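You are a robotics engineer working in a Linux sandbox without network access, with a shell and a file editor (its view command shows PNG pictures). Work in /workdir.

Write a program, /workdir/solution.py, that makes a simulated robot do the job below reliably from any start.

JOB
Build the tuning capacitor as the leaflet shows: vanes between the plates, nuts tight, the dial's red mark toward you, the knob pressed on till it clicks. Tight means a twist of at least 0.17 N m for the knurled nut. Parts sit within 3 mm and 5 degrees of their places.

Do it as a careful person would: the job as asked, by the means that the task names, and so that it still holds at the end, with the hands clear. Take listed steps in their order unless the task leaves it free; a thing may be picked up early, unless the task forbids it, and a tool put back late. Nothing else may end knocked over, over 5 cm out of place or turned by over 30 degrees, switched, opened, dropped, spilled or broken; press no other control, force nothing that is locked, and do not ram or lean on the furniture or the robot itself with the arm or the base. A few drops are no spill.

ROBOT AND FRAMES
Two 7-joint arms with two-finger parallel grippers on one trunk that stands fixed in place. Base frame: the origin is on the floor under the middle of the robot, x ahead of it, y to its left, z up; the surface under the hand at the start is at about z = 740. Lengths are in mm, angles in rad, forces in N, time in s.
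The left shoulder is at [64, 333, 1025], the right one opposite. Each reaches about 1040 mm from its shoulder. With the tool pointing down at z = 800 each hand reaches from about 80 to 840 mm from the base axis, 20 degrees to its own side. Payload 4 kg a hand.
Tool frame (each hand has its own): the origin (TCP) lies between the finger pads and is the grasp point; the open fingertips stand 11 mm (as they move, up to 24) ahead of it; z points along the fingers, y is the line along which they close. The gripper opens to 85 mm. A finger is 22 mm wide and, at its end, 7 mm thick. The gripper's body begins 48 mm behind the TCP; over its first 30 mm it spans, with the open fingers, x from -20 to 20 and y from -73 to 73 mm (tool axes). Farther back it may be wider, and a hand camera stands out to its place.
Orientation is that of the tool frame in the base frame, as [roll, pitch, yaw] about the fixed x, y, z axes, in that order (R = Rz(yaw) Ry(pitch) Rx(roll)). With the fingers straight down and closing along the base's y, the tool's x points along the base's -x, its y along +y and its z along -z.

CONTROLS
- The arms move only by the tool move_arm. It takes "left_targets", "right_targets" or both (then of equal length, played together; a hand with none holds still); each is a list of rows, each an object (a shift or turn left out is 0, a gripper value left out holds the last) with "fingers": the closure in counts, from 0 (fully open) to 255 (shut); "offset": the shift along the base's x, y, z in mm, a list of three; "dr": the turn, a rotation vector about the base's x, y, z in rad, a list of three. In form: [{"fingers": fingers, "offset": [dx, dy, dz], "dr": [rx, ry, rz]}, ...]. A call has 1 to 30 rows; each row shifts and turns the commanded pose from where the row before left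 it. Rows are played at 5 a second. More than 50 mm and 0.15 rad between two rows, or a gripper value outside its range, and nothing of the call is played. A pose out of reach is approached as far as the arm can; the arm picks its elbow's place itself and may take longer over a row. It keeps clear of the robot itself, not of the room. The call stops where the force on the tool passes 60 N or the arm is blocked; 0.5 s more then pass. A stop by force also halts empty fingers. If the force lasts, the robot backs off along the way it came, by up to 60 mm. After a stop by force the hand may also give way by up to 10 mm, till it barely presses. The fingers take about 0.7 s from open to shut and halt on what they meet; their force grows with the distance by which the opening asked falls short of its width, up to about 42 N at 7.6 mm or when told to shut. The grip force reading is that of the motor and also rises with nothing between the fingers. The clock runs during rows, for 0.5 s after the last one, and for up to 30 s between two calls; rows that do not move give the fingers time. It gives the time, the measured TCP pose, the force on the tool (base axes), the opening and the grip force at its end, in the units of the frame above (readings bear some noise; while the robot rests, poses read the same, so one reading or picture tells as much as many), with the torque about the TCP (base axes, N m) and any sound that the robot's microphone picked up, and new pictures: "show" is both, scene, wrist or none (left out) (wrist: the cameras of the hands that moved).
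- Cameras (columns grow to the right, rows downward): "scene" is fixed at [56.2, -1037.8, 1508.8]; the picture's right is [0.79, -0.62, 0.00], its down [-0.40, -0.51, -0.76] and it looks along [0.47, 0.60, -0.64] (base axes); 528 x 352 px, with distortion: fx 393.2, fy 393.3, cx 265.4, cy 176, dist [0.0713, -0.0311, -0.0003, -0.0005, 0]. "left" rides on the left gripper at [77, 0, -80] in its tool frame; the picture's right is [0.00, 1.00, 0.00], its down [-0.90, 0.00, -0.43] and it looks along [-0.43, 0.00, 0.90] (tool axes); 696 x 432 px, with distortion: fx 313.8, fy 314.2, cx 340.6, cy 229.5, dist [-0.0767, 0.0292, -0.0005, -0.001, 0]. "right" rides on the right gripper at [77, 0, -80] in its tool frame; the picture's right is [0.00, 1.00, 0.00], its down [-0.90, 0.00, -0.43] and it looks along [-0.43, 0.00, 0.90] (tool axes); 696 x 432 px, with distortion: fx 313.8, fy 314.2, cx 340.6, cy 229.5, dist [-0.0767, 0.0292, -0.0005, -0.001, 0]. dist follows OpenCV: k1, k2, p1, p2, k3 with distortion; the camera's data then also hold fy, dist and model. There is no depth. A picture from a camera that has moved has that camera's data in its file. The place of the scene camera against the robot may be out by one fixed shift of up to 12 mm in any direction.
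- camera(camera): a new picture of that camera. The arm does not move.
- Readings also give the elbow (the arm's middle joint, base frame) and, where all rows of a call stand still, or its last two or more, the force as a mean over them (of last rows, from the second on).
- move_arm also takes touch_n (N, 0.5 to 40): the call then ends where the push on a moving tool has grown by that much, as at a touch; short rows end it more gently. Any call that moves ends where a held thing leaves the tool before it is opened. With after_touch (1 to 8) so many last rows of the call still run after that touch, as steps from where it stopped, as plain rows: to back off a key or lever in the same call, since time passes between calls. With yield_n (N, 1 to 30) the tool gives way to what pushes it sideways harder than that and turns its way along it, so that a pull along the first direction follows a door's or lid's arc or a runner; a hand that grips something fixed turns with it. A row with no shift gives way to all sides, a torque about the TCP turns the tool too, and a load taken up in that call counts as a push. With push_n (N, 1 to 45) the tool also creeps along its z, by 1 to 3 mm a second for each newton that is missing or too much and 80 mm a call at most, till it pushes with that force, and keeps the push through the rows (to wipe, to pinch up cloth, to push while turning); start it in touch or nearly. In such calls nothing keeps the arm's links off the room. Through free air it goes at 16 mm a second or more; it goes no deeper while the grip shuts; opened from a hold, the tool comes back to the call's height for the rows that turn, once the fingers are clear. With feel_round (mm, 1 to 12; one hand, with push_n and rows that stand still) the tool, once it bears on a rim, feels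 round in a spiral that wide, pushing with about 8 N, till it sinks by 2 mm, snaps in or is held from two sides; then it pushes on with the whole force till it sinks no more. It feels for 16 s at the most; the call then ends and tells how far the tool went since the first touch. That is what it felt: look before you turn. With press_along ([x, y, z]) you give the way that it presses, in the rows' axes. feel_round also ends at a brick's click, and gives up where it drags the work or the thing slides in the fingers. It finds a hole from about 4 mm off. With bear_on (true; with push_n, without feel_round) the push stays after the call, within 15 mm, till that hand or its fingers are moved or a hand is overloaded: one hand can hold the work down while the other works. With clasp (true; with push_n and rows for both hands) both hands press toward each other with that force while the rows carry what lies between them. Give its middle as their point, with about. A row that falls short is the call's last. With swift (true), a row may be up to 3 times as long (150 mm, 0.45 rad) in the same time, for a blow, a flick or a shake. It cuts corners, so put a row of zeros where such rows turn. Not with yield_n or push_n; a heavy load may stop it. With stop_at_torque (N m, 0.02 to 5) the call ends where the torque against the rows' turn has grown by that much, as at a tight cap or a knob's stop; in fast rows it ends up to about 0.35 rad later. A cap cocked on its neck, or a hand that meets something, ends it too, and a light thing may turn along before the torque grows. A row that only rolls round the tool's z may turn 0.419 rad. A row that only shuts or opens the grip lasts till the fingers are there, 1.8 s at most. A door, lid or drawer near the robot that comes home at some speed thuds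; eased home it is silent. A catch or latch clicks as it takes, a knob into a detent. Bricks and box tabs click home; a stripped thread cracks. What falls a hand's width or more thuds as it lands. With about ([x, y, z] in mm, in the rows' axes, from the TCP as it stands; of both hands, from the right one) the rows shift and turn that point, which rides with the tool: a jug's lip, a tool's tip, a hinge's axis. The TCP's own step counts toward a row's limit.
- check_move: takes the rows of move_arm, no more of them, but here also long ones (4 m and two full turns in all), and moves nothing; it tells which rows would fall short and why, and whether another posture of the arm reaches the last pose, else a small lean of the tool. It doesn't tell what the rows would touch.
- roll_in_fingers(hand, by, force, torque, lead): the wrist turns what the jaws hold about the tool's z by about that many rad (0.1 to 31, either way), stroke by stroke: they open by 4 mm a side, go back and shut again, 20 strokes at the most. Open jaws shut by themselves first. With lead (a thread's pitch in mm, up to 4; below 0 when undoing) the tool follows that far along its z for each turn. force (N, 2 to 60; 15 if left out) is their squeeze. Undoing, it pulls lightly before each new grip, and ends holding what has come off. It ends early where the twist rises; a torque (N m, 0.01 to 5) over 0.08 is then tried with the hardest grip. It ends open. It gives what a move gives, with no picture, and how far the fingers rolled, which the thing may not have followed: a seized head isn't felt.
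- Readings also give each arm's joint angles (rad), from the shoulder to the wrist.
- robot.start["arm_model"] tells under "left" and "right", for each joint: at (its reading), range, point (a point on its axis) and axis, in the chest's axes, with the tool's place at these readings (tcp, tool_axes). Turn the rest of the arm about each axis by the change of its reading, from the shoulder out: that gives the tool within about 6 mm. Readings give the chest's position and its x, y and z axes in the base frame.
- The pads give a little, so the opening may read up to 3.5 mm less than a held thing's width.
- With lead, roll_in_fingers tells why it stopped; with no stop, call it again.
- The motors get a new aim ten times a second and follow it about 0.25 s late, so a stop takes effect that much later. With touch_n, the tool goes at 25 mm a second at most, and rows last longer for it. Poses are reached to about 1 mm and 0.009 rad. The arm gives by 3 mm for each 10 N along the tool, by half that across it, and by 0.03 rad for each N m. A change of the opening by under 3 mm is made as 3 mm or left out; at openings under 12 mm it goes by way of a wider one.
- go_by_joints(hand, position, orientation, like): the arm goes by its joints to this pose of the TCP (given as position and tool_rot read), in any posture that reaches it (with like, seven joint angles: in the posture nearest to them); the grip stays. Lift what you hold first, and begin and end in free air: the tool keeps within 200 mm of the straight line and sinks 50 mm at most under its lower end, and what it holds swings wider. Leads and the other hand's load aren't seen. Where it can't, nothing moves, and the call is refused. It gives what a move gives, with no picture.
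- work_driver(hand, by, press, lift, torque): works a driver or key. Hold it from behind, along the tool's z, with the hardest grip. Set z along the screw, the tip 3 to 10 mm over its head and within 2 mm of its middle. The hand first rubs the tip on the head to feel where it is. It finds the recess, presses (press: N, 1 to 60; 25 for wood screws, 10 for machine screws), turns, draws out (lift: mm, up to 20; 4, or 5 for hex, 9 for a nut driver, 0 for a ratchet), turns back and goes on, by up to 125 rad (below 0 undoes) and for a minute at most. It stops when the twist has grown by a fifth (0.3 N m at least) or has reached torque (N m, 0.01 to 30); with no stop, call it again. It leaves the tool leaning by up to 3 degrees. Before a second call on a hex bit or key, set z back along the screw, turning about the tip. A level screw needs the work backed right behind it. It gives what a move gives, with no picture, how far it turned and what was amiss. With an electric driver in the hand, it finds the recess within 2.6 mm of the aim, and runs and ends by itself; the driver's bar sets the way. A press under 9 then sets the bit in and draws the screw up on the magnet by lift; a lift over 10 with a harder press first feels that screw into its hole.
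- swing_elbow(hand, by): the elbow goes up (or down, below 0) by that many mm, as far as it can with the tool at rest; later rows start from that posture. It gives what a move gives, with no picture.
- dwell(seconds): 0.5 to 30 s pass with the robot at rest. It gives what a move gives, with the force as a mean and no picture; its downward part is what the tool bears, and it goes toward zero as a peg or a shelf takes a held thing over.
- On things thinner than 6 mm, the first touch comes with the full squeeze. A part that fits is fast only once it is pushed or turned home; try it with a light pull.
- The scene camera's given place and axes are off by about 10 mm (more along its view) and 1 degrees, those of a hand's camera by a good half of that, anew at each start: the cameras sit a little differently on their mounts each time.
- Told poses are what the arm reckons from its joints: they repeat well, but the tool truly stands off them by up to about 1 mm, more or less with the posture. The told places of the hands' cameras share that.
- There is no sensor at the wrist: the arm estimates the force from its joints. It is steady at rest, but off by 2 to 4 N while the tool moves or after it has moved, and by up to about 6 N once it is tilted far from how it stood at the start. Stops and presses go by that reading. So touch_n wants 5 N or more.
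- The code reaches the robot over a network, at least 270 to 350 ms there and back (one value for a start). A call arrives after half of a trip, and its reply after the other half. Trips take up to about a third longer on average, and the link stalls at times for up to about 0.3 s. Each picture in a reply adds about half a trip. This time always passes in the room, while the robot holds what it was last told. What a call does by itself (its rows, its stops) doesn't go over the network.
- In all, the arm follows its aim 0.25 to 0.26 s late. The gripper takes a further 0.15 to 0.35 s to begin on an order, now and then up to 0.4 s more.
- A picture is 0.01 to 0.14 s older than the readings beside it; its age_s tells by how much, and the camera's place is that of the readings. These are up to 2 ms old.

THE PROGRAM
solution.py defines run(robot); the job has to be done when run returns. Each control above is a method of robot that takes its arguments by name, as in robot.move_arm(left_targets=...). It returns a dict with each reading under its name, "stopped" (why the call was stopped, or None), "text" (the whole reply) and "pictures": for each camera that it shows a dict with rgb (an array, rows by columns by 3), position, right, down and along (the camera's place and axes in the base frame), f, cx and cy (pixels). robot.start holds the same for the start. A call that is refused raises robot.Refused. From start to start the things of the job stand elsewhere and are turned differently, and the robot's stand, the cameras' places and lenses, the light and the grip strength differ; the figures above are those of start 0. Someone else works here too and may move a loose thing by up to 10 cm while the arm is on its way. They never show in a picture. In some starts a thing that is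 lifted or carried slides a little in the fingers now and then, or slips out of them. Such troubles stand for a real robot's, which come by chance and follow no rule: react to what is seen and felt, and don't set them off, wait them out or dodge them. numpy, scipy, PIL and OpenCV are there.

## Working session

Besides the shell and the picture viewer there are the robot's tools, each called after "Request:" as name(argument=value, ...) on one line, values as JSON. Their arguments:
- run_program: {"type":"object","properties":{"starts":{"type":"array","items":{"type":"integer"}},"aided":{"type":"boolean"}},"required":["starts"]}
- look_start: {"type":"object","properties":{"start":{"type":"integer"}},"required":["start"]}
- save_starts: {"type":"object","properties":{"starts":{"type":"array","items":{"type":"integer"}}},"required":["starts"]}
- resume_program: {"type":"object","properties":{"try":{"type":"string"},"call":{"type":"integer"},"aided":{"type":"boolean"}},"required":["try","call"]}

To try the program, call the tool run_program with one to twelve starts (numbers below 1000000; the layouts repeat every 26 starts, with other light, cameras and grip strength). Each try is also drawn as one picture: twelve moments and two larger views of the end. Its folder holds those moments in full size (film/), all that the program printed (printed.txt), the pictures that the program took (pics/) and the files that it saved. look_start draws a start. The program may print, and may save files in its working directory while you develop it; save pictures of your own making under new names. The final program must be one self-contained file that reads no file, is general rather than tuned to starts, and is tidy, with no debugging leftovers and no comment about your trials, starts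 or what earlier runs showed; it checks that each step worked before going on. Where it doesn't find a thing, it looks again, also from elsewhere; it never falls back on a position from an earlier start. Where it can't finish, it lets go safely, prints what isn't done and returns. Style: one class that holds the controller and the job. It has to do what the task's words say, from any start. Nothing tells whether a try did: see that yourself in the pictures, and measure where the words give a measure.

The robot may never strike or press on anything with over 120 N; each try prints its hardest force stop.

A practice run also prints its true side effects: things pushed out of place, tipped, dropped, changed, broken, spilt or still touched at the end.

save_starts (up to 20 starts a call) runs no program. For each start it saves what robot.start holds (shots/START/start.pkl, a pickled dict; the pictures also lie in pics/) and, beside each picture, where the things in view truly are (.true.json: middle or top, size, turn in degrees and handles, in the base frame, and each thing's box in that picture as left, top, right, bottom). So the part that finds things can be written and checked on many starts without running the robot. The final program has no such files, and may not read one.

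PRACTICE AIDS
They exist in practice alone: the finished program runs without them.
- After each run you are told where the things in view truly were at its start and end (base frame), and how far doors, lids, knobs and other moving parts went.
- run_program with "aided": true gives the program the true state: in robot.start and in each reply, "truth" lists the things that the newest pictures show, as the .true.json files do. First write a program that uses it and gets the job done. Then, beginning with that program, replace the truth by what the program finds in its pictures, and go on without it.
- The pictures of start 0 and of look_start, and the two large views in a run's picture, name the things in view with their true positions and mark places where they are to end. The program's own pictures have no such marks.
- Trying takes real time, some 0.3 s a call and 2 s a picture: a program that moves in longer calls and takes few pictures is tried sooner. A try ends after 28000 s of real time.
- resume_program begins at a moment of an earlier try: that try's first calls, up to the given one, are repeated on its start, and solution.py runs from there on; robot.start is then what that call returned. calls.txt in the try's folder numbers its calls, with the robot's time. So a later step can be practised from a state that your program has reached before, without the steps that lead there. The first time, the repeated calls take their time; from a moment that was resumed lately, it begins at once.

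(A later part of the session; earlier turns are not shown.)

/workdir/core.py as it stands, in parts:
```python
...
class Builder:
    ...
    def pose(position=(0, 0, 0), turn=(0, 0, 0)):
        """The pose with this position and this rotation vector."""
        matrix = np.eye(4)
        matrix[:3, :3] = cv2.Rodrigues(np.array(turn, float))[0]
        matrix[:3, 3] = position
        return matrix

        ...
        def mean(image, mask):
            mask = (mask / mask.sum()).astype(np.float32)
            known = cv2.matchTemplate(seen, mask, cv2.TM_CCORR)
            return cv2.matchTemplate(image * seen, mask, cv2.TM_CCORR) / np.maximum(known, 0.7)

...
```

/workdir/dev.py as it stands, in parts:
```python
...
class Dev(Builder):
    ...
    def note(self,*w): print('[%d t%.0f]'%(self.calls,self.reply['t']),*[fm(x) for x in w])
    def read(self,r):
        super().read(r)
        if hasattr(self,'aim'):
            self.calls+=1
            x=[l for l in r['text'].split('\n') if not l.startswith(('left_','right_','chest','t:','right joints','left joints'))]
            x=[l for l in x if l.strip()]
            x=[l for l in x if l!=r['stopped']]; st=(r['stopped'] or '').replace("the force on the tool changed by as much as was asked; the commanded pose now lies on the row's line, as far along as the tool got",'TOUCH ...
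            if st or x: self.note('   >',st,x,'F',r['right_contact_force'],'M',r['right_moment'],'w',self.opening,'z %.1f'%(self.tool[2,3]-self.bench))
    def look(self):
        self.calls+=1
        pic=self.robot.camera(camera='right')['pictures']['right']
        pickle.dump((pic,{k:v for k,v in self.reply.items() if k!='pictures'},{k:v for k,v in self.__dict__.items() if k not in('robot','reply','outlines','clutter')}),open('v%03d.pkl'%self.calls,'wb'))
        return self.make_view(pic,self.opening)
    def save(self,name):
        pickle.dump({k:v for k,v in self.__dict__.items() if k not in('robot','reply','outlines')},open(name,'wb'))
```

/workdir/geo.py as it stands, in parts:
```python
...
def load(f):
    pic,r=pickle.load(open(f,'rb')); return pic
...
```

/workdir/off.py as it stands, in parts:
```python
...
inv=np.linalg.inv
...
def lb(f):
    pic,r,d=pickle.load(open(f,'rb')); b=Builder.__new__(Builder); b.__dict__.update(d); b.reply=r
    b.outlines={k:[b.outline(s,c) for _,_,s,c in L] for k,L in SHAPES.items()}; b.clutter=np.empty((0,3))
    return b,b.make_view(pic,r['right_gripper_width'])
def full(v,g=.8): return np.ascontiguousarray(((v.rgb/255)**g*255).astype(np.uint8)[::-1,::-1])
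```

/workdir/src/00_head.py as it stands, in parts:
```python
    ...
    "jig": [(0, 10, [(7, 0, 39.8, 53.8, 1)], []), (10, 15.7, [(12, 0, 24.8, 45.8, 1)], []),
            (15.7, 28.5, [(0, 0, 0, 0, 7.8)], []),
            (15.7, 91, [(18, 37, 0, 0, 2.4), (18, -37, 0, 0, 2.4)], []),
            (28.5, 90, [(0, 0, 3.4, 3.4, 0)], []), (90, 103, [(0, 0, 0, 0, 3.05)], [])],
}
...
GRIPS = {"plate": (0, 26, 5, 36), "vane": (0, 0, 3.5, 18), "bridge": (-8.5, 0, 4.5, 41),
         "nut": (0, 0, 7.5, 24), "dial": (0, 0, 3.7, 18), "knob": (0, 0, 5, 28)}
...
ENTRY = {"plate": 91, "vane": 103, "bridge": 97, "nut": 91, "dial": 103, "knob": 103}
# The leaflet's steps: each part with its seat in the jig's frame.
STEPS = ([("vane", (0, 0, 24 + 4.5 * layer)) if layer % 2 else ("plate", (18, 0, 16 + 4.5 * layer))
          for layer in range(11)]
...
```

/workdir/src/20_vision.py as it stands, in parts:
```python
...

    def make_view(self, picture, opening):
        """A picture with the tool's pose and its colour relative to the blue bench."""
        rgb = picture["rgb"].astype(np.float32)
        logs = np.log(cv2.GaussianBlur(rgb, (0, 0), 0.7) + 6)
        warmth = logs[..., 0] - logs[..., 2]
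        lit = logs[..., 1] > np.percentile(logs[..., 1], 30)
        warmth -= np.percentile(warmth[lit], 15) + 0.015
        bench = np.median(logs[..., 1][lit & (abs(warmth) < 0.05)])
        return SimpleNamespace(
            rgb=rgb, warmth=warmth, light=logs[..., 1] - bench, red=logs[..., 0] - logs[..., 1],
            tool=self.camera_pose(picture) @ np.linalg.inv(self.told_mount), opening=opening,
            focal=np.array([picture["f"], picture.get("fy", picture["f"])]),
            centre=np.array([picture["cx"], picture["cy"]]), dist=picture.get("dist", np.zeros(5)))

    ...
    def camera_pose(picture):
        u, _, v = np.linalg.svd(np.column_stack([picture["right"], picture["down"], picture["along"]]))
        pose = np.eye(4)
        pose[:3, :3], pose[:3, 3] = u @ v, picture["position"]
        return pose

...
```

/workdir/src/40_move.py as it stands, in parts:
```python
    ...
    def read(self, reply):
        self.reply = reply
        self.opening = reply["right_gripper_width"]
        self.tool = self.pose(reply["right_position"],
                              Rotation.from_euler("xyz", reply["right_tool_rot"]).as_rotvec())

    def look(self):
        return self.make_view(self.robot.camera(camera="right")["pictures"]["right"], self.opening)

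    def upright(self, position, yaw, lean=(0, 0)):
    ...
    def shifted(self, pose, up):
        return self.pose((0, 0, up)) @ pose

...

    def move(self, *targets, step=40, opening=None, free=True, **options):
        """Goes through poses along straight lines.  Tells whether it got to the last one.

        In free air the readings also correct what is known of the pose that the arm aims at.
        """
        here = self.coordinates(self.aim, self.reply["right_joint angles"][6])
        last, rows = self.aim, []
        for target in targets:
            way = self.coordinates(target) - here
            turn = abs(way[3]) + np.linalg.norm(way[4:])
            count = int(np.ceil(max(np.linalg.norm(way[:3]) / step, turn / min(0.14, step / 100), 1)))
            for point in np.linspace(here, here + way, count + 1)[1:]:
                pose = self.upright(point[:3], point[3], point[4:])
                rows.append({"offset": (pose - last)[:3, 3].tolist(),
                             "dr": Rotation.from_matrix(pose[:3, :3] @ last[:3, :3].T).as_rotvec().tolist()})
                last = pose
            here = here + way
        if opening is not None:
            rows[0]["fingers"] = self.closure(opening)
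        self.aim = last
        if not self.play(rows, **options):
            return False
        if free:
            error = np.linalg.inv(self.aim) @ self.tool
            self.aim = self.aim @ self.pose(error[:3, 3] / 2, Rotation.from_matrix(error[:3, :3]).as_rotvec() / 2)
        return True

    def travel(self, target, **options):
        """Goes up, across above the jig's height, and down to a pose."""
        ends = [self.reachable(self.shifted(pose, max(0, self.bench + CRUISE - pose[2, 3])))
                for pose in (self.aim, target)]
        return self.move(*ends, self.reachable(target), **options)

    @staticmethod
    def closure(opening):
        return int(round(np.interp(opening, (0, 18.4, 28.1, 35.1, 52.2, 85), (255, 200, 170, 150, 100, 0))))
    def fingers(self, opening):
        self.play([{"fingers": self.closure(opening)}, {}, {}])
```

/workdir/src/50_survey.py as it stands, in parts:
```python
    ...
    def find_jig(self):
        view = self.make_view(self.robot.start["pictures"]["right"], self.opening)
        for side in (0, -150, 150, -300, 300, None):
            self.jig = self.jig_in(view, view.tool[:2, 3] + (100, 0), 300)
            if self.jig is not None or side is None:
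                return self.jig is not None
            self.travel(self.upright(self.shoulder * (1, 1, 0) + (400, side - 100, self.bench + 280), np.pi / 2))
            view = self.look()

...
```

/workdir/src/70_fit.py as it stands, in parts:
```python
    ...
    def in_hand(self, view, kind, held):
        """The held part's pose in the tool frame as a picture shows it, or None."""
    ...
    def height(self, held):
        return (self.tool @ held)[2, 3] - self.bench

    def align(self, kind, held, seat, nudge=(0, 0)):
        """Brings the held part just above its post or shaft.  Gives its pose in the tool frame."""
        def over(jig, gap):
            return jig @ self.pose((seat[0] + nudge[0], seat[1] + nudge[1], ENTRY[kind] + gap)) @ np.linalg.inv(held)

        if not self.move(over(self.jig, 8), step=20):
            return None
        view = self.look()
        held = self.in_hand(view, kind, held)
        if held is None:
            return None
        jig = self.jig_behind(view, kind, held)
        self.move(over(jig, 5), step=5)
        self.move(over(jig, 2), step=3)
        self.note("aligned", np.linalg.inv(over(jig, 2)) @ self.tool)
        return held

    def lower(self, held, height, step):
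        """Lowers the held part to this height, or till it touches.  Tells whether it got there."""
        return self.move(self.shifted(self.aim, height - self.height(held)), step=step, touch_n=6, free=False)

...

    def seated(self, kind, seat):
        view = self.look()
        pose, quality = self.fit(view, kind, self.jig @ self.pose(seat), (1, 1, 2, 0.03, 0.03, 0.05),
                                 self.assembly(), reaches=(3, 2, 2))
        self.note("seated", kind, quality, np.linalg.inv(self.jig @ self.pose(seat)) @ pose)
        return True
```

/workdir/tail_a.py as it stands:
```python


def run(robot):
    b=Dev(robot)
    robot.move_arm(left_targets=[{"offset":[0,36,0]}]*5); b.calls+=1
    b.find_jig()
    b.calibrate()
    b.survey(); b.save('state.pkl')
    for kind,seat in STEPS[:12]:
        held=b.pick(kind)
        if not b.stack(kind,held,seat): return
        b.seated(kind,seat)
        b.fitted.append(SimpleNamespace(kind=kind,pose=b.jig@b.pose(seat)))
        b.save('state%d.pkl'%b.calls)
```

```bash
cd /workdir; python3 - <<'E'
from off import *
D,M=pickle.load(open(sorted(glob.glob('runs/*/D.pkl'))[-1],'rb'))
for tag,aim,r1,c1,r2,c2,q in D[6:]:
    print(aim[:3,3].round(2),((r1+r2)/2)[:3,3].round(2),(c2@inv(M))[:3,3].round(2),q)
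E
```

```text
[ 525. -520.  890.] [ 525.1 -519.4  889.7] [ 525.85 -520.31  889.69] [-0.314, 0.604, 0.122, 1.546, -0.086, 0.998, -1.114]
[ 525.04 -518.65  880.73] [ 524.75 -518.2   880.95] [ 525.7  -519.31  881.29] [-0.312, 0.614, 0.122, 1.56, -0.087, 0.974, -1.114]
[ 526.35 -520.56  884.08] [ 526.75 -519.8   883.9 ] [ 527.7  -520.65  884.04] [-0.312, 0.614, 0.122, 1.548, -0.087, 0.986, -1.112]
[ 525.98 -520.27  885.6 ] [ 526.65 -519.55  885.45] [ 527.49 -520.52  885.28] [-0.312, 0.613, 0.124, 1.546, -0.087, 0.99, -1.112]
[ 523.58 -519.24  885.46] [ 523.1  -519.    885.65] [ 524.72 -520.1   885.49] [-0.314, 0.607, 0.124, 1.559, -0.087, 0.984, -1.112]
[ 524.49 -519.13  882.64] [ 524.3  -518.15  882.5 ] [ 525.43 -519.22  882.58] [-0.312, 0.611, 0.124, 1.56, -0.087, 0.977, -1.112]
[ 524.86 -521.1   883.84] [ 524.4  -520.35  883.85] [ 525.79 -521.02  884.08] [-0.314, 0.611, 0.124, 1.555, -0.087, 0.983, -1.108]
[ 524.11 -520.71  888.  ] [ 524.4 -520.3  888. ] [ 525.71 -521.12  887.98] [-0.314, 0.606, 0.126, 1.55, -0.087, 0.993, -1.11]
[ 524.34 -520.04  890.77] [ 524.45 -519.95  891.4 ] [ 525.3 -520.8  891.1] [-0.314, 0.602, 0.126, 1.546, -0.086, 1.002, -1.11]
[ 526.38 -519.33  885.49] [ 526.55 -518.75  885.65] [ 527.45 -519.53  885.87] [-0.311, 0.611, 0.126, 1.548, -0.087, 0.99, -1.114]
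[ 524.33 -521.02  890.64] [ 524.  -520.2  890.7] [ 525.31 -521.11  890.69] [-0.314, 0.602, 0.126, 1.546, -0.087, 1.0, -1.108]
[ 525.05 -521.15  886.48] [ 525.1  -520.8   886.85] [ 526.22 -521.82  886.88] [-0.314, 0.609, 0.126, 1.548, -0.089, 0.991, -1.108]
[ 525.83 -519.66  890.01] [ 525.65 -519.5   890.1 ] [ 526.71 -520.43  890.07] [-0.311, 0.606, 0.127, 1.545, -0.087, 1.0, -1.112]
[ 523.62 -519.91  884.51] [ 523.35 -518.95  885.1 ] [ 524.41 -520.03  885.17] [-0.312, 0.607, 0.127, 1.559, -0.089, 0.984, -1.108]
[ 523.69 -519.58  889.23] [ 523.2  -519.05  889.65] [ 524.2  -519.92  889.68] [-0.311, 0.6, 0.127, 1.553, -0.087, 0.995, -1.11]
[ 525.28 -520.72  889.08] [ 524.9  -520.2   889.75] [ 525.92 -521.01  889.69] [-0.312, 0.604, 0.127, 1.546, -0.089, 0.998, -1.108]
[ 525.03 -519.97  888.04] [ 524.6  -518.7   888.65] [ 525.83 -519.62  888.78] [-0.309, 0.604, 0.127, 1.55, -0.089, 0.995, -1.11]
[ 523.94 -519.04  887.2 ] [ 523.9  -518.2   887.55] [ 525.01 -519.1   887.69] [-0.309, 0.604, 0.127, 1.555, -0.089, 0.99, -1.112]
[ 525.86 -520.93  888.63] [ 526.05 -520.    889.4 ] [ 526.93 -520.93  889.27] [-0.311, 0.607, 0.129, 1.543, -0.089, 0.998, -1.11]
[ 524.07 -521.26  889.26] [ 523.7 -520.1  889.5] [ 525.12 -521.03  889.46] [-0.312, 0.604, 0.129, 1.55, -0.089, 0.997, -1.108]
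[ 526.08 -518.87  884.66] [ 526.1 -517.7  885. ] [ 527.35 -518.63  885.27] [-0.307, 0.611, 0.129, 1.552, -0.091, 0.988, -1.112]
[ 524.32 -521.48  886.75] [ 523.95 -520.45  887.75] [ 525.02 -521.22  887.38] [-0.312, 0.606, 0.129, 1.552, -0.089, 0.991, -1.107]
[ 525.66 -518.99  882.38] [ 525.5  -518.2   882.55] [ 526.49 -519.12  882.68] [-0.307, 0.613, 0.129, 1.557, -0.091, 0.981, -1.11]
```

```bash
cd /workdir; python3 - <<'E'
from off import *
D,M=pickle.load(open(sorted(glob.glob('runs/*/D.pkl'))[-1],'rb'))
A=np.array([d[1][:3,3] for d in D[6:]]); C=np.array([(d[5]@inv(M))[:3,3] for d in D[6:]]); t=np.arange(len(A))
for ax in range(3):
    res=[]
    for q in (0.5,0.6,0.7,0.8,0.9,1,1.1,1.2,1.3,1.5):
        for c in np.arange(0,1,.02):
            e=C[:,ax]-np.round(A[:,ax]/q+c)*q; e=e-np.polyval(np.polyfit(t,e,1),t); res.append((e.std().round(3),q,c.round(2)))
    print(ax,(C-A)[:,ax].std().round(2),sorted(res)[:4])
e=C-A
for ax in range(3):
    i=np.argsort(A[:,ax]%1); print(np.c_[A[i,ax]%1,e[i,ax]].T.round(2))
E
```

```text
0 0.26 [(np.float64(0.194), 0.7, np.float64(0.1)), (np.float64(0.24), 0.7, np.float64(0.12)), (np.float64(0.24), 0.7, np.float64(0.14)), (np.float64(0.24), 0.7, np.float64(0.16))]
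1 0.34 [(np.float64(0.252), 0.5, np.float64(0.78)), (np.float64(0.265), 0.5, np.float64(0.8)), (np.float64(0.274), 0.5, np.float64(0.7)), (np.float64(0.274), 0.5, np.float64(0.72))]
2 0.31 [(np.float64(0.237), 0.5, np.float64(0.48)), (np.float64(0.241), 0.6, np.float64(0.84)), (np.float64(0.241), 0.6, np.float64(0.86)), (np.float64(0.242), 0.6, np.float64(0.74))]
[[0.   0.03 0.04 0.05 0.07 0.08 0.11 0.28 0.32 0.33 0.34 0.35 0.38 0.49 0.58 0.62 0.66 0.69 0.83 0.86 0.86 0.94 0.98]
 [0.85 0.8  0.67 1.18 1.04 1.26 1.6  0.64 0.7  0.98 0.96 1.36 1.06 0.94 1.14 0.79 0.83 0.52 0.88 0.93 1.07 1.07 1.51]]
[[ 0.    0.01  0.03  0.07  0.09  0.13  0.28  0.29  0.34  0.35  0.42  0.44  0.52  0.67  0.73  0.74  0.76  0.85  0.87  0.9   0.96  0.96  0.98]
 [-0.31 -0.12  0.35 -0.   -0.11  0.24 -0.29 -0.4  -0.76 -0.66 -0.34 -0.09  0.26 -0.2  -0.24  0.22 -0.87 -0.66 -0.08  0.08 -0.76 -0.06 -0.09]]
[[ 0.    0.    0.01  0.04  0.08  0.08  0.2   0.23  0.26  0.38  0.46  0.48  0.49  0.51  0.6   0.63  0.64  0.64  0.66  0.73  0.75  0.77  0.84]
 [-0.31 -0.02  0.06  0.74  0.61 -0.04  0.49  0.45  0.2   0.3   0.03  0.4   0.38  0.66 -0.31  0.64 -0.06  0.05  0.61  0.56  0.63  0.33  0.24]]
```

```bash
cd /workdir; python3 - <<'E'
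from off import *
D,M=pickle.load(open(sorted(glob.glob('runs/*/D.pkl'))[-1],'rb'))
A=np.array([d[1][:3,3] for d in D[6:]]); C=np.array([(d[5]@inv(M))[:3,3] for d in D[6:]])
e=C-A; e-=e.mean(0); dA=np.diff(A,axis=0); n=np.ceil(np.linalg.norm(dA,axis=1)/3)
for k in range(len(dA)): print(dA[k].round(2),int(n[k]),e[k+1].round(2),(e[k+1]-e[k]).round(2))
for name,X in (('sign',np.sign(dA)),('unit',dA/np.linalg.norm(dA,axis=1)[:,None]),('row',dA/n[:,None])):
    X=np.c_[X,np.ones(len(X)),np.arange(len(X))/20]; w=np.linalg.lstsq(X,e[1:],rcond=None)[0]; print(name,w.T.round(2),(e[1:]-X@w).std(0).round(2))
E
```

```text
[ 0.04  1.35 -9.27] 4 [-0.32 -0.45  0.27] [-0.19 -0.35  0.87]
[ 1.31 -1.92  3.35] 2 [ 0.37  0.12 -0.32] [ 0.69  0.57 -0.59]
[-0.36  0.29  1.52] 1 [ 0.52 -0.03 -0.6 ] [ 0.15 -0.15 -0.28]
[-2.4   1.03 -0.14] 1 [ 0.15 -0.65 -0.26] [-0.36 -0.62  0.35]
[ 0.91  0.1  -2.82] 1 [-0.05  0.13 -0.35] [-0.2   0.78 -0.09]
[ 0.37 -1.96  1.2 ] 1 [-0.06  0.3  -0.04] [-0.01  0.16  0.3 ]
[-0.75  0.38  4.17] 2 [ 0.61 -0.19 -0.31] [ 0.67 -0.48 -0.27]
[0.23 0.67 2.76] 1 [-0.03 -0.54  0.04] [-0.64 -0.35  0.35]
[ 2.04  0.72 -5.27] 2 [0.07 0.01 0.09] [0.1  0.56 0.05]
[-2.05 -1.69  5.14] 2 [-0.01  0.12 -0.24] [-0.08  0.11 -0.33]
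[ 0.72 -0.13 -4.16] 2 [ 0.19 -0.45  0.11] [ 0.2  -0.57  0.35]
[0.78 1.49 3.53] 2 [-0.11 -0.55 -0.23] [-0.3  -0.1  -0.33]
[-2.21 -0.25 -5.5 ] 2 [-0.2   0.1   0.37] [-0.08  0.65  0.6 ]
[0.07 0.34 4.72] 2 [-0.47 -0.13  0.16] [-0.28 -0.23 -0.21]
[ 1.59 -1.14 -0.15] 1 [-0.35 -0.07  0.32] [0.12 0.05 0.16]
[-0.25  0.75 -1.04] 1 [-0.19  0.56  0.45] [0.16 0.64 0.13]
[-1.08  0.93 -0.84] 1 [0.08 0.15 0.2 ] [ 0.27 -0.41 -0.25]
[ 1.92 -1.88  1.43] 2 [0.08 0.21 0.35] [-0.    0.06  0.15]
[-1.79 -0.33  0.63] 1 [ 0.05  0.43 -0.09] [-0.02  0.22 -0.44]
[ 2.01  2.38 -4.6 ] 2 [0.27 0.46 0.32] [0.22 0.02 0.41]
[-1.76 -2.61  2.09] 2 [-0.29  0.48  0.34] [-0.57  0.02  0.02]
[ 1.34  2.49 -4.37] 2 [-0.16  0.09  0.01] [ 0.13 -0.39 -0.33]
sign [[-0.07  0.03  0.05  0.15 -0.27]
 [-0.07 -0.08  0.   -0.24  0.52]
 [ 0.04 -0.06 -0.11 -0.23  0.49]] [0.24 0.28 0.2 ]
unit [[-0.02  0.14  0.08  0.14 -0.25]
 [-0.12 -0.34 -0.09 -0.29  0.56]
 [ 0.05 -0.15 -0.16 -0.22  0.49]] [0.24 0.27 0.19]
row [[-0.    0.07  0.03  0.15 -0.27]
 [-0.02 -0.18 -0.04 -0.3   0.59]
 [ 0.02 -0.07 -0.06 -0.24  0.51]] [0.25 0.26 0.2 ]
```

```bash
cd /workdir; python3 - <<'E'
s=open('src/20_vision.py').read()
a=s.index('    def make_view'); b=s.index('    @staticmethod\n    def camera_pose')
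s=s[:a]+'''    def make_view(self, picture):
        """A picture that came with the last readings: the tool's pose, and colours relative to the blue bench."""
        self.tool[:3, :3] = self.camera_pose(picture)[:3, :3] @ self.told_mount[:3, :3].T
        rgb = picture["rgb"].astype(np.float32)
        logs = np.log(cv2.GaussianBlur(rgb, (0, 0), 0.7) + 6)
        warmth = logs[..., 0] - logs[..., 2]
        lit = logs[..., 1] > np.percentile(logs[..., 1], 30)
        warmth -= np.percentile(warmth[lit], 15) + 0.015
        bench = np.median(logs[..., 1][lit & (abs(warmth) < 0.05)])
        return SimpleNamespace(
            rgb=rgb, warmth=warmth, light=logs[..., 1] - bench, red=logs[..., 0] - logs[..., 1],
            tool=self.tool.copy(), opening=self.opening, focal=np.array([picture["f"], picture.get("fy", picture["f"])]),
            centre=np.array([picture["cx"], picture["cy"]]), dist=picture.get("dist", np.zeros(5)))

'''+s[b:]
open('src/20_vision.py','w').write(s)
s=open('src/40_move.py').read()
s=s.replace('''        return self.make_view(self.robot.camera(camera="right")["pictures"]["right"], self.opening)
''','''        self.read(self.robot.move_arm(right_targets=[{}], show="wrist"))
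        return self.make_view(self.reply["pictures"]["right"])
''')
s=s.replace('''        self.reply = reply
''','''        self.reply = reply
''')
s=s.replace('''    def move(self, *targets, step=40, opening=None, free=True, **options):''','''    def move(self, *targets, step=40, opening=None, free=True, **options):''')
s=s.replace("error[:3, 3] / 2, Rotation.from_matrix(error[:3, :3]).as_rotvec() / 2)","0.4 * error[:3, 3], 0.6 * Rotation.from_matrix(error[:3, :3]).as_rotvec())")
open('src/40_move.py','w').write(s)
s=open('src/50_survey.py').read()
s=s.replace('''self.make_view(self.robot.start["pictures"]["right"], self.opening)''','''self.look()''')
open('src/50_survey.py','w').write(s)
s=open('src/00_head.py').read()
s=s.replace("24 + 4.5 * layer","23.5 + 4.5 * layer").replace("(15.7, 28.5,","(15.7, 28,").replace("(28.5, 90,","(28, 90,")
open('src/00_head.py','w').write(s)

s=open('src/70_fit.py').read()
a=s.index('    def lower'); b=s.index('    def seated')
s=s[:a]+'''    def circle(self, radius):
        """Bears down lightly and goes round in a small spiral, so that a caught hole finds its post."""
        turns = np.arange(1, 25)
        radii = radius * np.minimum(np.minimum(turns / 12 + 0.2, 1), (24 - turns) / 2)
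        offsets = np.column_stack([radii * np.cos(0.85 * turns), radii * np.sin(0.85 * turns), -0.7 - turns / 24])
        self.move(*(self.pose(offset) @ self.aim for offset in offsets), free=False)

    def lower(self, held, height, step, touch, radii=(0.9, 1.2, 1.6, 2.2)):
        """Lowers the held part to this height, easing it past what it catches on.  Tells whether it got there."""
        for radius in (*radii, None):
            self.move(self.shifted(self.aim, self.bench + height - (self.aim @ held)[2, 3]),
                      step=step, touch_n=touch, free=False)
            self.note("lowered", self.height(held), np.linalg.inv(self.jig) @ self.tool @ held)
            if self.height(held) < height + 1.5 or radius is None:
                break
            self.move(self.shifted(self.aim, (self.tool - self.aim)[2, 3]), free=False)
            self.circle(radius)
        return self.height(held) < height + 1.5

    def stack(self, kind, held, seat):
        """Threads a plate, a vane, the bridge or the dial on and lets it go at its seat."""
        self.travel(self.jig @ self.pose((*seat[:2], ENTRY[kind] + 15)) @ np.linalg.inv(held))
        for _ in range(4):
            held = self.align(kind, held, seat)
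            if held is None:
                return False
            self.lower(held, 82.5, 1.5, 6)
            held = self.in_hand(self.look(), kind, held)
            self.note("threaded", self.height(held), np.linalg.inv(self.jig) @ self.tool @ held)
            if self.height(held) < 85:
                break
            self.move(self.shifted(self.aim, ENTRY[kind] + 6 - self.height(held)), step=5, free=False)
        else:
            return False
        self.move(self.pose((*(self.tool - self.aim)[:2, 3], 0)) @ self.aim, free=False)
        self.lower(held, max(seat[2] + 1, 19 if kind == "plate" else 31.5), 4, 12, (0.6, 0.9))
        self.fingers(GRIPS[kind][3] + 7)
        self.move(self.shifted(self.aim, self.bench + 140 - self.aim[2, 3]), step=15)
        return True

'''+s[b:]
s=s.replace('''    def align(self, kind, held, seat, nudge=(0, 0)):''','''    def align(self, kind, held, seat):''').replace("(seat[0] + nudge[0], seat[1] + nudge[1], ENTRY[kind] + gap)","(*seat[:2], ENTRY[kind] + gap)")
s=s.replace('''        self.move(over(jig, 2), step=3)
        self.note("aligned", np.linalg.inv(over(jig, 2)) @ self.tool)''','''        self.move(over(jig, 1.5), step=3)
        self.note("aligned", np.linalg.inv(over(jig, 1.5)) @ self.tool)''')
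open('src/70_fit.py','w').write(s)

s=open('dev.py').read()
a=s.index('    def look'); b=s.index('    def save')
s=s[:a]+'''    def make_view(self,pic):
        pickle.dump((pic,{k:v for k,v in self.reply.items() if k!='pictures'},{k:v for k,v in self.__dict__.items() if k not in('robot','reply','outlines','clutter')}),open('v%03d.pkl'%self.calls,'wb'))
        return super().make_view(pic)
'''+s[b:]
open('dev.py','w').write(s)
s=open('off.py').read()
s=s.replace("    return b,b.make_view(pic,r['right_gripper_width'])","    return b,b.make_view(pic)")
open('off.py','w').write(s)
E
python3 build.py dev.py tail_a.py
```

```text
(no output)
```

Request:
run_program(starts=[0])

```text
start 0: the program ran to its end; ended at 461 s after 254 calls; force stops 0; side effects: none; picture: runs/011_start0/film.png
truly, at the start (base frame, mm): stator plate middle [449.0, -380.0, 745.0], turned -79.0 degrees; rotor vane middle [428.0, -633.0, 745.0], turned -116.0 degrees; stator plate middle [352.0, -306.0, 745.0], turned -72.0 degrees; rotor vane middle [354.0, -602.0, 745.0], turned -122.0 degrees; stator plate middle [517.0, -376.0, 745.0], turned -92.0 degrees; rotor vane middle [542.0, -636.0, 745.0], turned -112.0 degrees; stator plate middle [494.0, -242.0, 745.0], turned -67.0 degrees; rotor vane middle [473.0, -718.0, 745.0], turned -86.0 degrees; stator plate middle [618.0, -406.0, 745.0], turned -80.0 degrees; rotor vane middle [620.0, -646.0, 745.0], turned -57.0 degrees; stator plate middle [614.0, -252.0, 745.0], turned -74.0 degrees; ceramic bridge middle [419.0, -497.0, 746.0], turned 80.0 degrees; tuning dial middle [606.0, -722.0, 745.0], turned 2.0 degrees; knurled nut middle [400.0, -718.0, 748.0], turned 102.0 degrees; knurled nut middle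 [533.0, -778.0, 748.0], turned 104.0 degrees; tuning knob middle [665.0, -781.0, 749.0], turned 20.0 degrees
truly, at the end (base frame, mm): stator plate middle [543.0, -520.0, 778.0], turned -90.0 degrees; rotor vane middle [533.0, -520.0, 781.0], turned -91.0 degrees; stator plate middle [543.0, -520.0, 787.0], turned -90.0 degrees; rotor vane middle [534.0, -520.0, 799.0], turned -90.0 degrees; stator plate middle [543.0, -520.0, 760.0], turned -90.0 degrees; rotor vane middle [534.0, -520.0, 772.0], turned -90.0 degrees; stator plate middle [543.0, -520.0, 796.0], turned -90.0 degrees; rotor vane middle [533.0, -520.0, 808.0], turned -90.0 degrees; stator plate middle [543.0, -520.0, 769.0], turned -90.0 degrees; rotor vane middle [533.0, -520.0, 790.0], turned -90.0 degrees; stator plate middle [543.0, -520.0, 805.0], turned -90.0 degrees; ceramic bridge middle [534.0, -520.0, 815.0], turned -90.0 degrees; tuning dial middle [606.0, -722.0, 745.0], turned 2.0 degrees; knurled nut middle [400.0, -718.0, 748.0], turned 102.0 degrees; knurled nut middle [533.0, -778.0, 748.0], turned 104.0 degrees; tuning knob middle [665.0, -781.0, 749.0], turned 20.0 degrees
]
[192 t352] threaded 83.34 [18.25 -0.12 83.34 -0.57 -0.05 -0.05]
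[194 t356] lowered 53.21 [18.    0.12 53.21 -0.5  -0.01 -0.12]
[197 t360] seated plate 0.94 [ 0.01  0.48 -1.66  0.67  0.21  0.  ]
[199 t364] approach vane [ 463.43 -717.76  739.8     0.      0.      6.66] [ 464.09 -718.55  739.57    0.      0.      3.87] 1.84 25.17 0.00 7
[203 t371] take vane [  -0.07    0.31   27.83 -127.32  127.03    0.23] 18.10 [-0.03 -0.42 -0.53 -0.21  0.   -0.13]
[207 t377] in hand vane 0.86 [ 0.52 -0.33 -0.34 -0.71 -0.13 -0.19]
[207 t377] jig 0.91 [ 0.29 -0.71  0.    0.    0.   -0.04]
[209 t380] aligned [-0.61  0.41  0.47  0.01 -0.21 -0.08]
[210 t384] lowered 81.54 [-0.01  0.21 81.54  0.21 -0.01  0.05]
[211 t385] in hand vane 0.86 [ 0.03  0.38 -0.44  0.43 -0.41  0.36]
[211 t385] threaded 81.51 [ 0.15  0.46 81.51  0.57 -0.48  0.45]
[213 t388] lowered 64.41 [-0.08  0.49 64.41  0.64 -0.43  0.4 ]
[216 t392] seated vane 0.89 [-0.14  0.75 -0.57 -0.05  0.6   0.36]
[218 t396] approach plate [ 613.9  -251.97  739.47    0.      0.     16.09] [ 614.72 -251.54  739.31    0.      0.     16.47] 1.94 28.51 0.00 6
[222 t403] take plate [  25.81    0.3    28.14 -127.6   126.93   -0.23] 35.90 [ 0.2   0.01 -0.02  0.09  0.11 -0.3 ]
[226 t410] in hand plate 0.83 [ 0.28 -0.73  0.84 -0.14 -1.31 -0.08]
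[226 t410] jig 0.93 [ 0.5  -0.1   0.    0.    0.    0.03]
[228 t413] aligned [-0.03  0.    0.3   0.04  0.03  0.05]
[229 t415] lowered 82.62 [18.38 -0.08 82.62 -0.03 -0.04 -0.02]
[230 t416] in hand plate 0.89 [ 0.25  0.28 -0.71  0.77 -0.12  0.16]
[230 t416] threaded 81.83 [18.62  0.29 81.83  0.7  -0.1   0.17]
[232 t419] lowered 61.71 [18.65  0.11 61.71  0.74 -0.05  0.08]
[235 t424] seated plate 0.93 [-0.1   0.55 -1.4   0.63  0.66  0.4 ]
[237 t431] approach bridge [ 411.06 -495.8   739.79    0.      0.    169.67] [ 410.75 -495.82  739.6     0.      0.    169.59] 1.92 25.96 0.00 5
[241 t438] take bridge [  -0.37   -8.7    26.61 -127.2   127.34   -0.23] 40.90 [ 0.11  0.28 -0.11 -0.02 -0.    0.06]
[245 t447] in hand bridge 0.95 [-0.11 -0.41 -0.68  0.19  0.69  0.08]
[245 t447] jig 0.90 [ 0.2  -0.58  0.    0.    0.   -0.01]
[247 t450] aligned [ 0.04 -0.09  0.46 -0.18  0.21 -0.02]
[248 t453] lowered 83.33 [18.07 -0.43 83.33 -0.21  0.06  0.  ]
[249 t454] in hand bridge 0.95 [-0.03  0.14 -0.2   0.14  0.13  0.02]
[249 t454] threaded 83.33 [18.12 -0.43 83.33 -0.19  0.24  0.07]
[251 t457] lowered 70.92 [18.11  0.04 70.92  0.16  0.25  0.14]
[254 t461] seated bridge 0.98 [ 0.13 -0.32 -1.    0.28 -0.28 -0.09]
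```

```bash
cd /workdir; grep -v "approach\|take" runs/011_start0/printed.txt | cut -c1-150
```

```text
[18 t36] calibrated 8 [ 0.11  0.09 -0.21  0.   -3.7  -5.31 -3.45 -0.02  0.01  0.  ] [ 524.87 -520.11  739.79    0.      0.      0.14] 0.19
[26 t60] survey 4 () 16
[36 t82] in hand plate 0.84 [ 0.54 -0.01 -0.78  0.97 -2.    0.27]
[36 t82] jig 0.94 [ 0.42 -0.17  0.    0.    0.    0.02]
[38 t84] aligned [-0.33 -0.12 -0.14  0.21 -0.01  0.18]
[39 t86] lowered 82.62 [18.26  0.18 82.62  0.   -0.21 -0.15]
[40 t88] in hand plate 0.87 [ 0.13 -0.24  0.61 -0.58 -0.16  0.1 ]
[40 t88] threaded 83.27 [18.43 -0.1  83.27 -0.66 -0.38  0.02]
[42 t93] lowered 18.23 [18.14  0.04 18.23 -0.57 -0.37  0.06]
[45 t98] seated plate 0.72 [ 0.02  0.4   0.3  -0.59  0.71  0.99]
[55 t114] in hand vane 0.82 [-0.27 -0.6  -0.31 -0.41  0.51 -0.03]
[55 t114] jig 0.95 [ 0.05 -0.75  0.    0.    0.   -0.09]
[57 t117] aligned [-0.06  0.06 -0.58  0.24  0.24  0.04]
[58 t121] lowered 82.38 [ 0.5  -0.81 82.38 -0.24 -0.24 -0.14]
[59 t122] in hand vane 0.87 [ 0.09  0.34 -0.52  0.7   0.14 -0.31]
[59 t122] threaded 82.26 [ 0.58 -0.52 82.26  0.38 -0.08 -0.43]
[61 t127] lowered 30.76 [ 0.79 -0.28 30.76  0.46 -0.1  -0.45]
[64 t132] seated vane 0.78 [ 0.15 -0.02 -0.05 -0.59 -0.05 -0.69]
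[74 t149] in hand plate 0.80 [-0.06 -0.12 -0.81  0.59 -0.4   0.45]
[74 t149] jig 0.96 [ 0.18 -0.19  0.    0.    0.    0.01]
[76 t151] aligned [ 0.28  0.29 -0.22  0.11 -0.13  0.04]
[77 t154] lowered 82.76 [17.83 -0.49 82.76  0.13 -0.11 -0.02]
[78 t154] in hand plate 0.85 [ 0.06 -0.07  0.19 -0.19 -0.1  -0.04]
[78 t154] threaded 83.12 [18.01 -0.64 83.12 -0.22 -0.21 -0.02]
[80 t160] lowered 25.45 [18.39 -0.37 25.45 -0.06 -0.21 -0.06]
[83 t165] seated plate 0.91 [ 0.23 -0.01 -0.53  0.32  0.77  0.54]
[93 t181] in hand vane 0.84 [-0.19 -0.43  0.32 -0.37  0.08  0.6 ]
[93 t181] jig 0.91 [ 0.35 -0.37  0.    0.    0.   -0.05]
[95 t184] aligned [ 0.35 -0.01  0.46  0.05  0.25 -0.17]
[96 t187] lowered 81.54 [ 0.58 -0.53 81.54 -0.25 -0.05  0.12]
[97 t188] in hand vane 0.74 [ 0.32  1.31 -1.96  1.35 -0.37 -5.97]
[97 t188] threaded 79.88 [ 0.98  0.61 79.88  0.98 -0.41 -5.86]
[99 t193] lowered 36.98 [ 0.79  0.67 36.98  1.1  -0.42 -5.85]
[102 t198] seated vane 0.85 [-0.03  0.05 -0.37 -0.35  0.4  -0.41]
[112 t214] in hand plate 0.81 [ 0.58  0.39 -0.64  0.93 -0.96 -0.08]
[112 t214] jig 0.94 [ 0.23 -0.24  0.    0.    0.    0.01]
[114 t217] aligned [-0.18 -0.04  0.11  0.16 -0.13 -0.31]
[115 t219] lowered 82.18 [18.17 -0.45 82.18  0.02 -0.04 -0.25]
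[116 t220] in hand plate 0.86 [ 0.14 -0.16  0.3  -0.26 -0.45 -0.02]
[116 t220] threaded 83.01 [18.55 -0.63 83.01 -0.3  -0.57 -0.28]
[118 t224] lowered 34.68 [18.44 -0.51 34.68 -0.25 -0.54 -0.28]
[121 t229] seated plate 0.94 [ 0.52  0.4  -2.01  0.94  0.64 -0.15]
[131 t248] in hand vane 0.81 [ 0.64 -0.1  -0.27 -0.22  0.67 -0.74]
[131 t248] jig 0.95 [ 0.09 -0.6   0.    0.    0.   -0.04]
[133 t250] aligned [ 0.45 -0.44  0.09 -0.26 -0.01 -0.12]
[134 t254] lowered 81.51 [-0.09 -0.34 81.51  0.01  0.26  0.08]
[135 t255] in hand vane 0.78 [ 0.03  0.29 -0.42  0.35  1.16 -4.91]
[135 t255] threaded 81.28 [ 0.06 -0.13 81.28  0.18  1.38 -4.8 ]
[137 t259] lowered 46.08 [-0.26 -0.14 46.08  0.34  1.42 -4.83]
[140 t264] seated vane 0.95 [-0.23  0.11 -0.75  0.    0.4   0.24]
[150 t282] in hand plate 0.82 [-0.25  0.15 -0.69  0.86  1.67  0.48]
[150 t282] jig 0.94 [ 0.14 -0.01  0.    0.    0.    0.01]
[152 t284] aligned [-0.15 -0.34 -0.26 -0.12 -0.17  0.05]
[153 t286] lowered 83.08 [18.33 -0.27 83.08  0.18  0.24 -0.04]
[154 t288] in hand plate 0.84 [-0.02  0.1  -0.27  0.23 -0.07 -0.  ]
[154 t288] threaded 82.75 [18.27 -0.21 82.75  0.32  0.08  0.01]
[156 t292] lowered 44.31 [18.3  -0.47 44.31  0.41  0.16 -0.04]
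[159 t296] seated plate 0.90 [ 0.2  -0.22 -0.76  0.74  1.08  0.15]
[169 t313] in hand vane 0.82 [ 0.63 -0.4  -1.32  0.26 -0.73 -0.51]
[169 t313] jig 0.94 [ 0.27 -0.66  0.    0.    0.   -0.03]
[171 t316] aligned [ 0.5  -0.05  0.18  0.2   0.2   0.09]
[172 t320] lowered 81.53 [ 0.53 -0.26 81.53 -0.2  -0.21 -0.12]
[173 t321] in hand vane 0.89 [-0.02  0.1   0.03 -0.35  0.    0.48]
[173 t321] threaded 81.76 [ 0.61 -0.19 81.76 -0.6  -0.23  0.45]
[175 t324] lowered 55.66 [ 0.6  -0.12 55.66 -0.66 -0.2   0.36]
[178 t329] seated vane 0.84 [ 0.06 -0.21 -0.52  0.06  0.49  0.25]
[188 t347] in hand plate 0.87 [-0.02 -0.86 -0.96  1.23 -1.35  0.07]
[188 t347] jig 0.91 [ 0.23 -0.16  0.    0.    0.    0.03]
[190 t349] aligned [-0.11 -0.02  0.29 -0.09  0.2   0.13]
[191 t351] lowered 82.60 [17.94 -0.05 82.6  -0.2   0.09 -0.09]
[192 t352] in hand plate 0.88 [ 0.15 -0.04  0.21 -0.3  -0.1  -0.03]
[192 t352] threaded 83.34 [18.25 -0.12 83.34 -0.57 -0.05 -0.05]
[194 t356] lowered 53.21 [18.    0.12 53.21 -0.5  -0.01 -0.12]
[197 t360] seated plate 0.94 [ 0.01  0.48 -1.66  0.67  0.21  0.  ]
[207 t377] in hand vane 0.86 [ 0.52 -0.33 -0.34 -0.71 -0.13 -0.19]
[207 t377] jig 0.91 [ 0.29 -0.71  0.    0.    0.   -0.04]
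[209 t380] aligned [-0.61  0.41  0.47  0.01 -0.21 -0.08]
[210 t384] lowered 81.54 [-0.01  0.21 81.54  0.21 -0.01  0.05]
[211 t385] in hand vane 0.86 [ 0.03  0.38 -0.44  0.43 -0.41  0.36]
[211 t385] threaded 81.51 [ 0.15  0.46 81.51  0.57 -0.48  0.45]
[213 t388] lowered 64.41 [-0.08  0.49 64.41  0.64 -0.43  0.4 ]
[216 t392] seated vane 0.89 [-0.14  0.75 -0.57 -0.05  0.6   0.36]
[226 t410] in hand plate 0.83 [ 0.28 -0.73  0.84 -0.14 -1.31 -0.08]
[226 t410] jig 0.93 [ 0.5  -0.1   0.    0.    0.    0.03]
[228 t413] aligned [-0.03  0.    0.3   0.04  0.03  0.05]
[229 t415] lowered 82.62 [18.38 -0.08 82.62 -0.03 -0.04 -0.02]
[230 t416] in hand plate 0.89 [ 0.25  0.28 -0.71  0.77 -0.12  0.16]
[230 t416] threaded 81.83 [18.62  0.29 81.83  0.7  -0.1   0.17]
[232 t419] lowered 61.71 [18.65  0.11 61.71  0.74 -0.05  0.08]
[235 t424] seated plate 0.93 [-0.1   0.55 -1.4   0.63  0.66  0.4 ]
[245 t447] in hand bridge 0.95 [-0.11 -0.41 -0.68  0.19  0.69  0.08]
[245 t447] jig 0.90 [ 0.2  -0.58  0.    0.    0.   -0.01]
[247 t450] aligned [ 0.04 -0.09  0.46 -0.18  0.21 -0.02]
[248 t453] lowered 83.33 [18.07 -0.43 83.33 -0.21  0.06  0.  ]
[249 t454] in hand bridge 0.95 [-0.03  0.14 -0.2   0.14  0.13  0.02]
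[249 t454] threaded 83.33 [18.12 -0.43 83.33 -0.19  0.24  0.07]
[251 t457] lowered 70.92 [18.11  0.04 70.92  0.16  0.25  0.14]
[254 t461] seated bridge 0.98 [ 0.13 -0.32 -1.    0.28 -0.28 -0.09]
```

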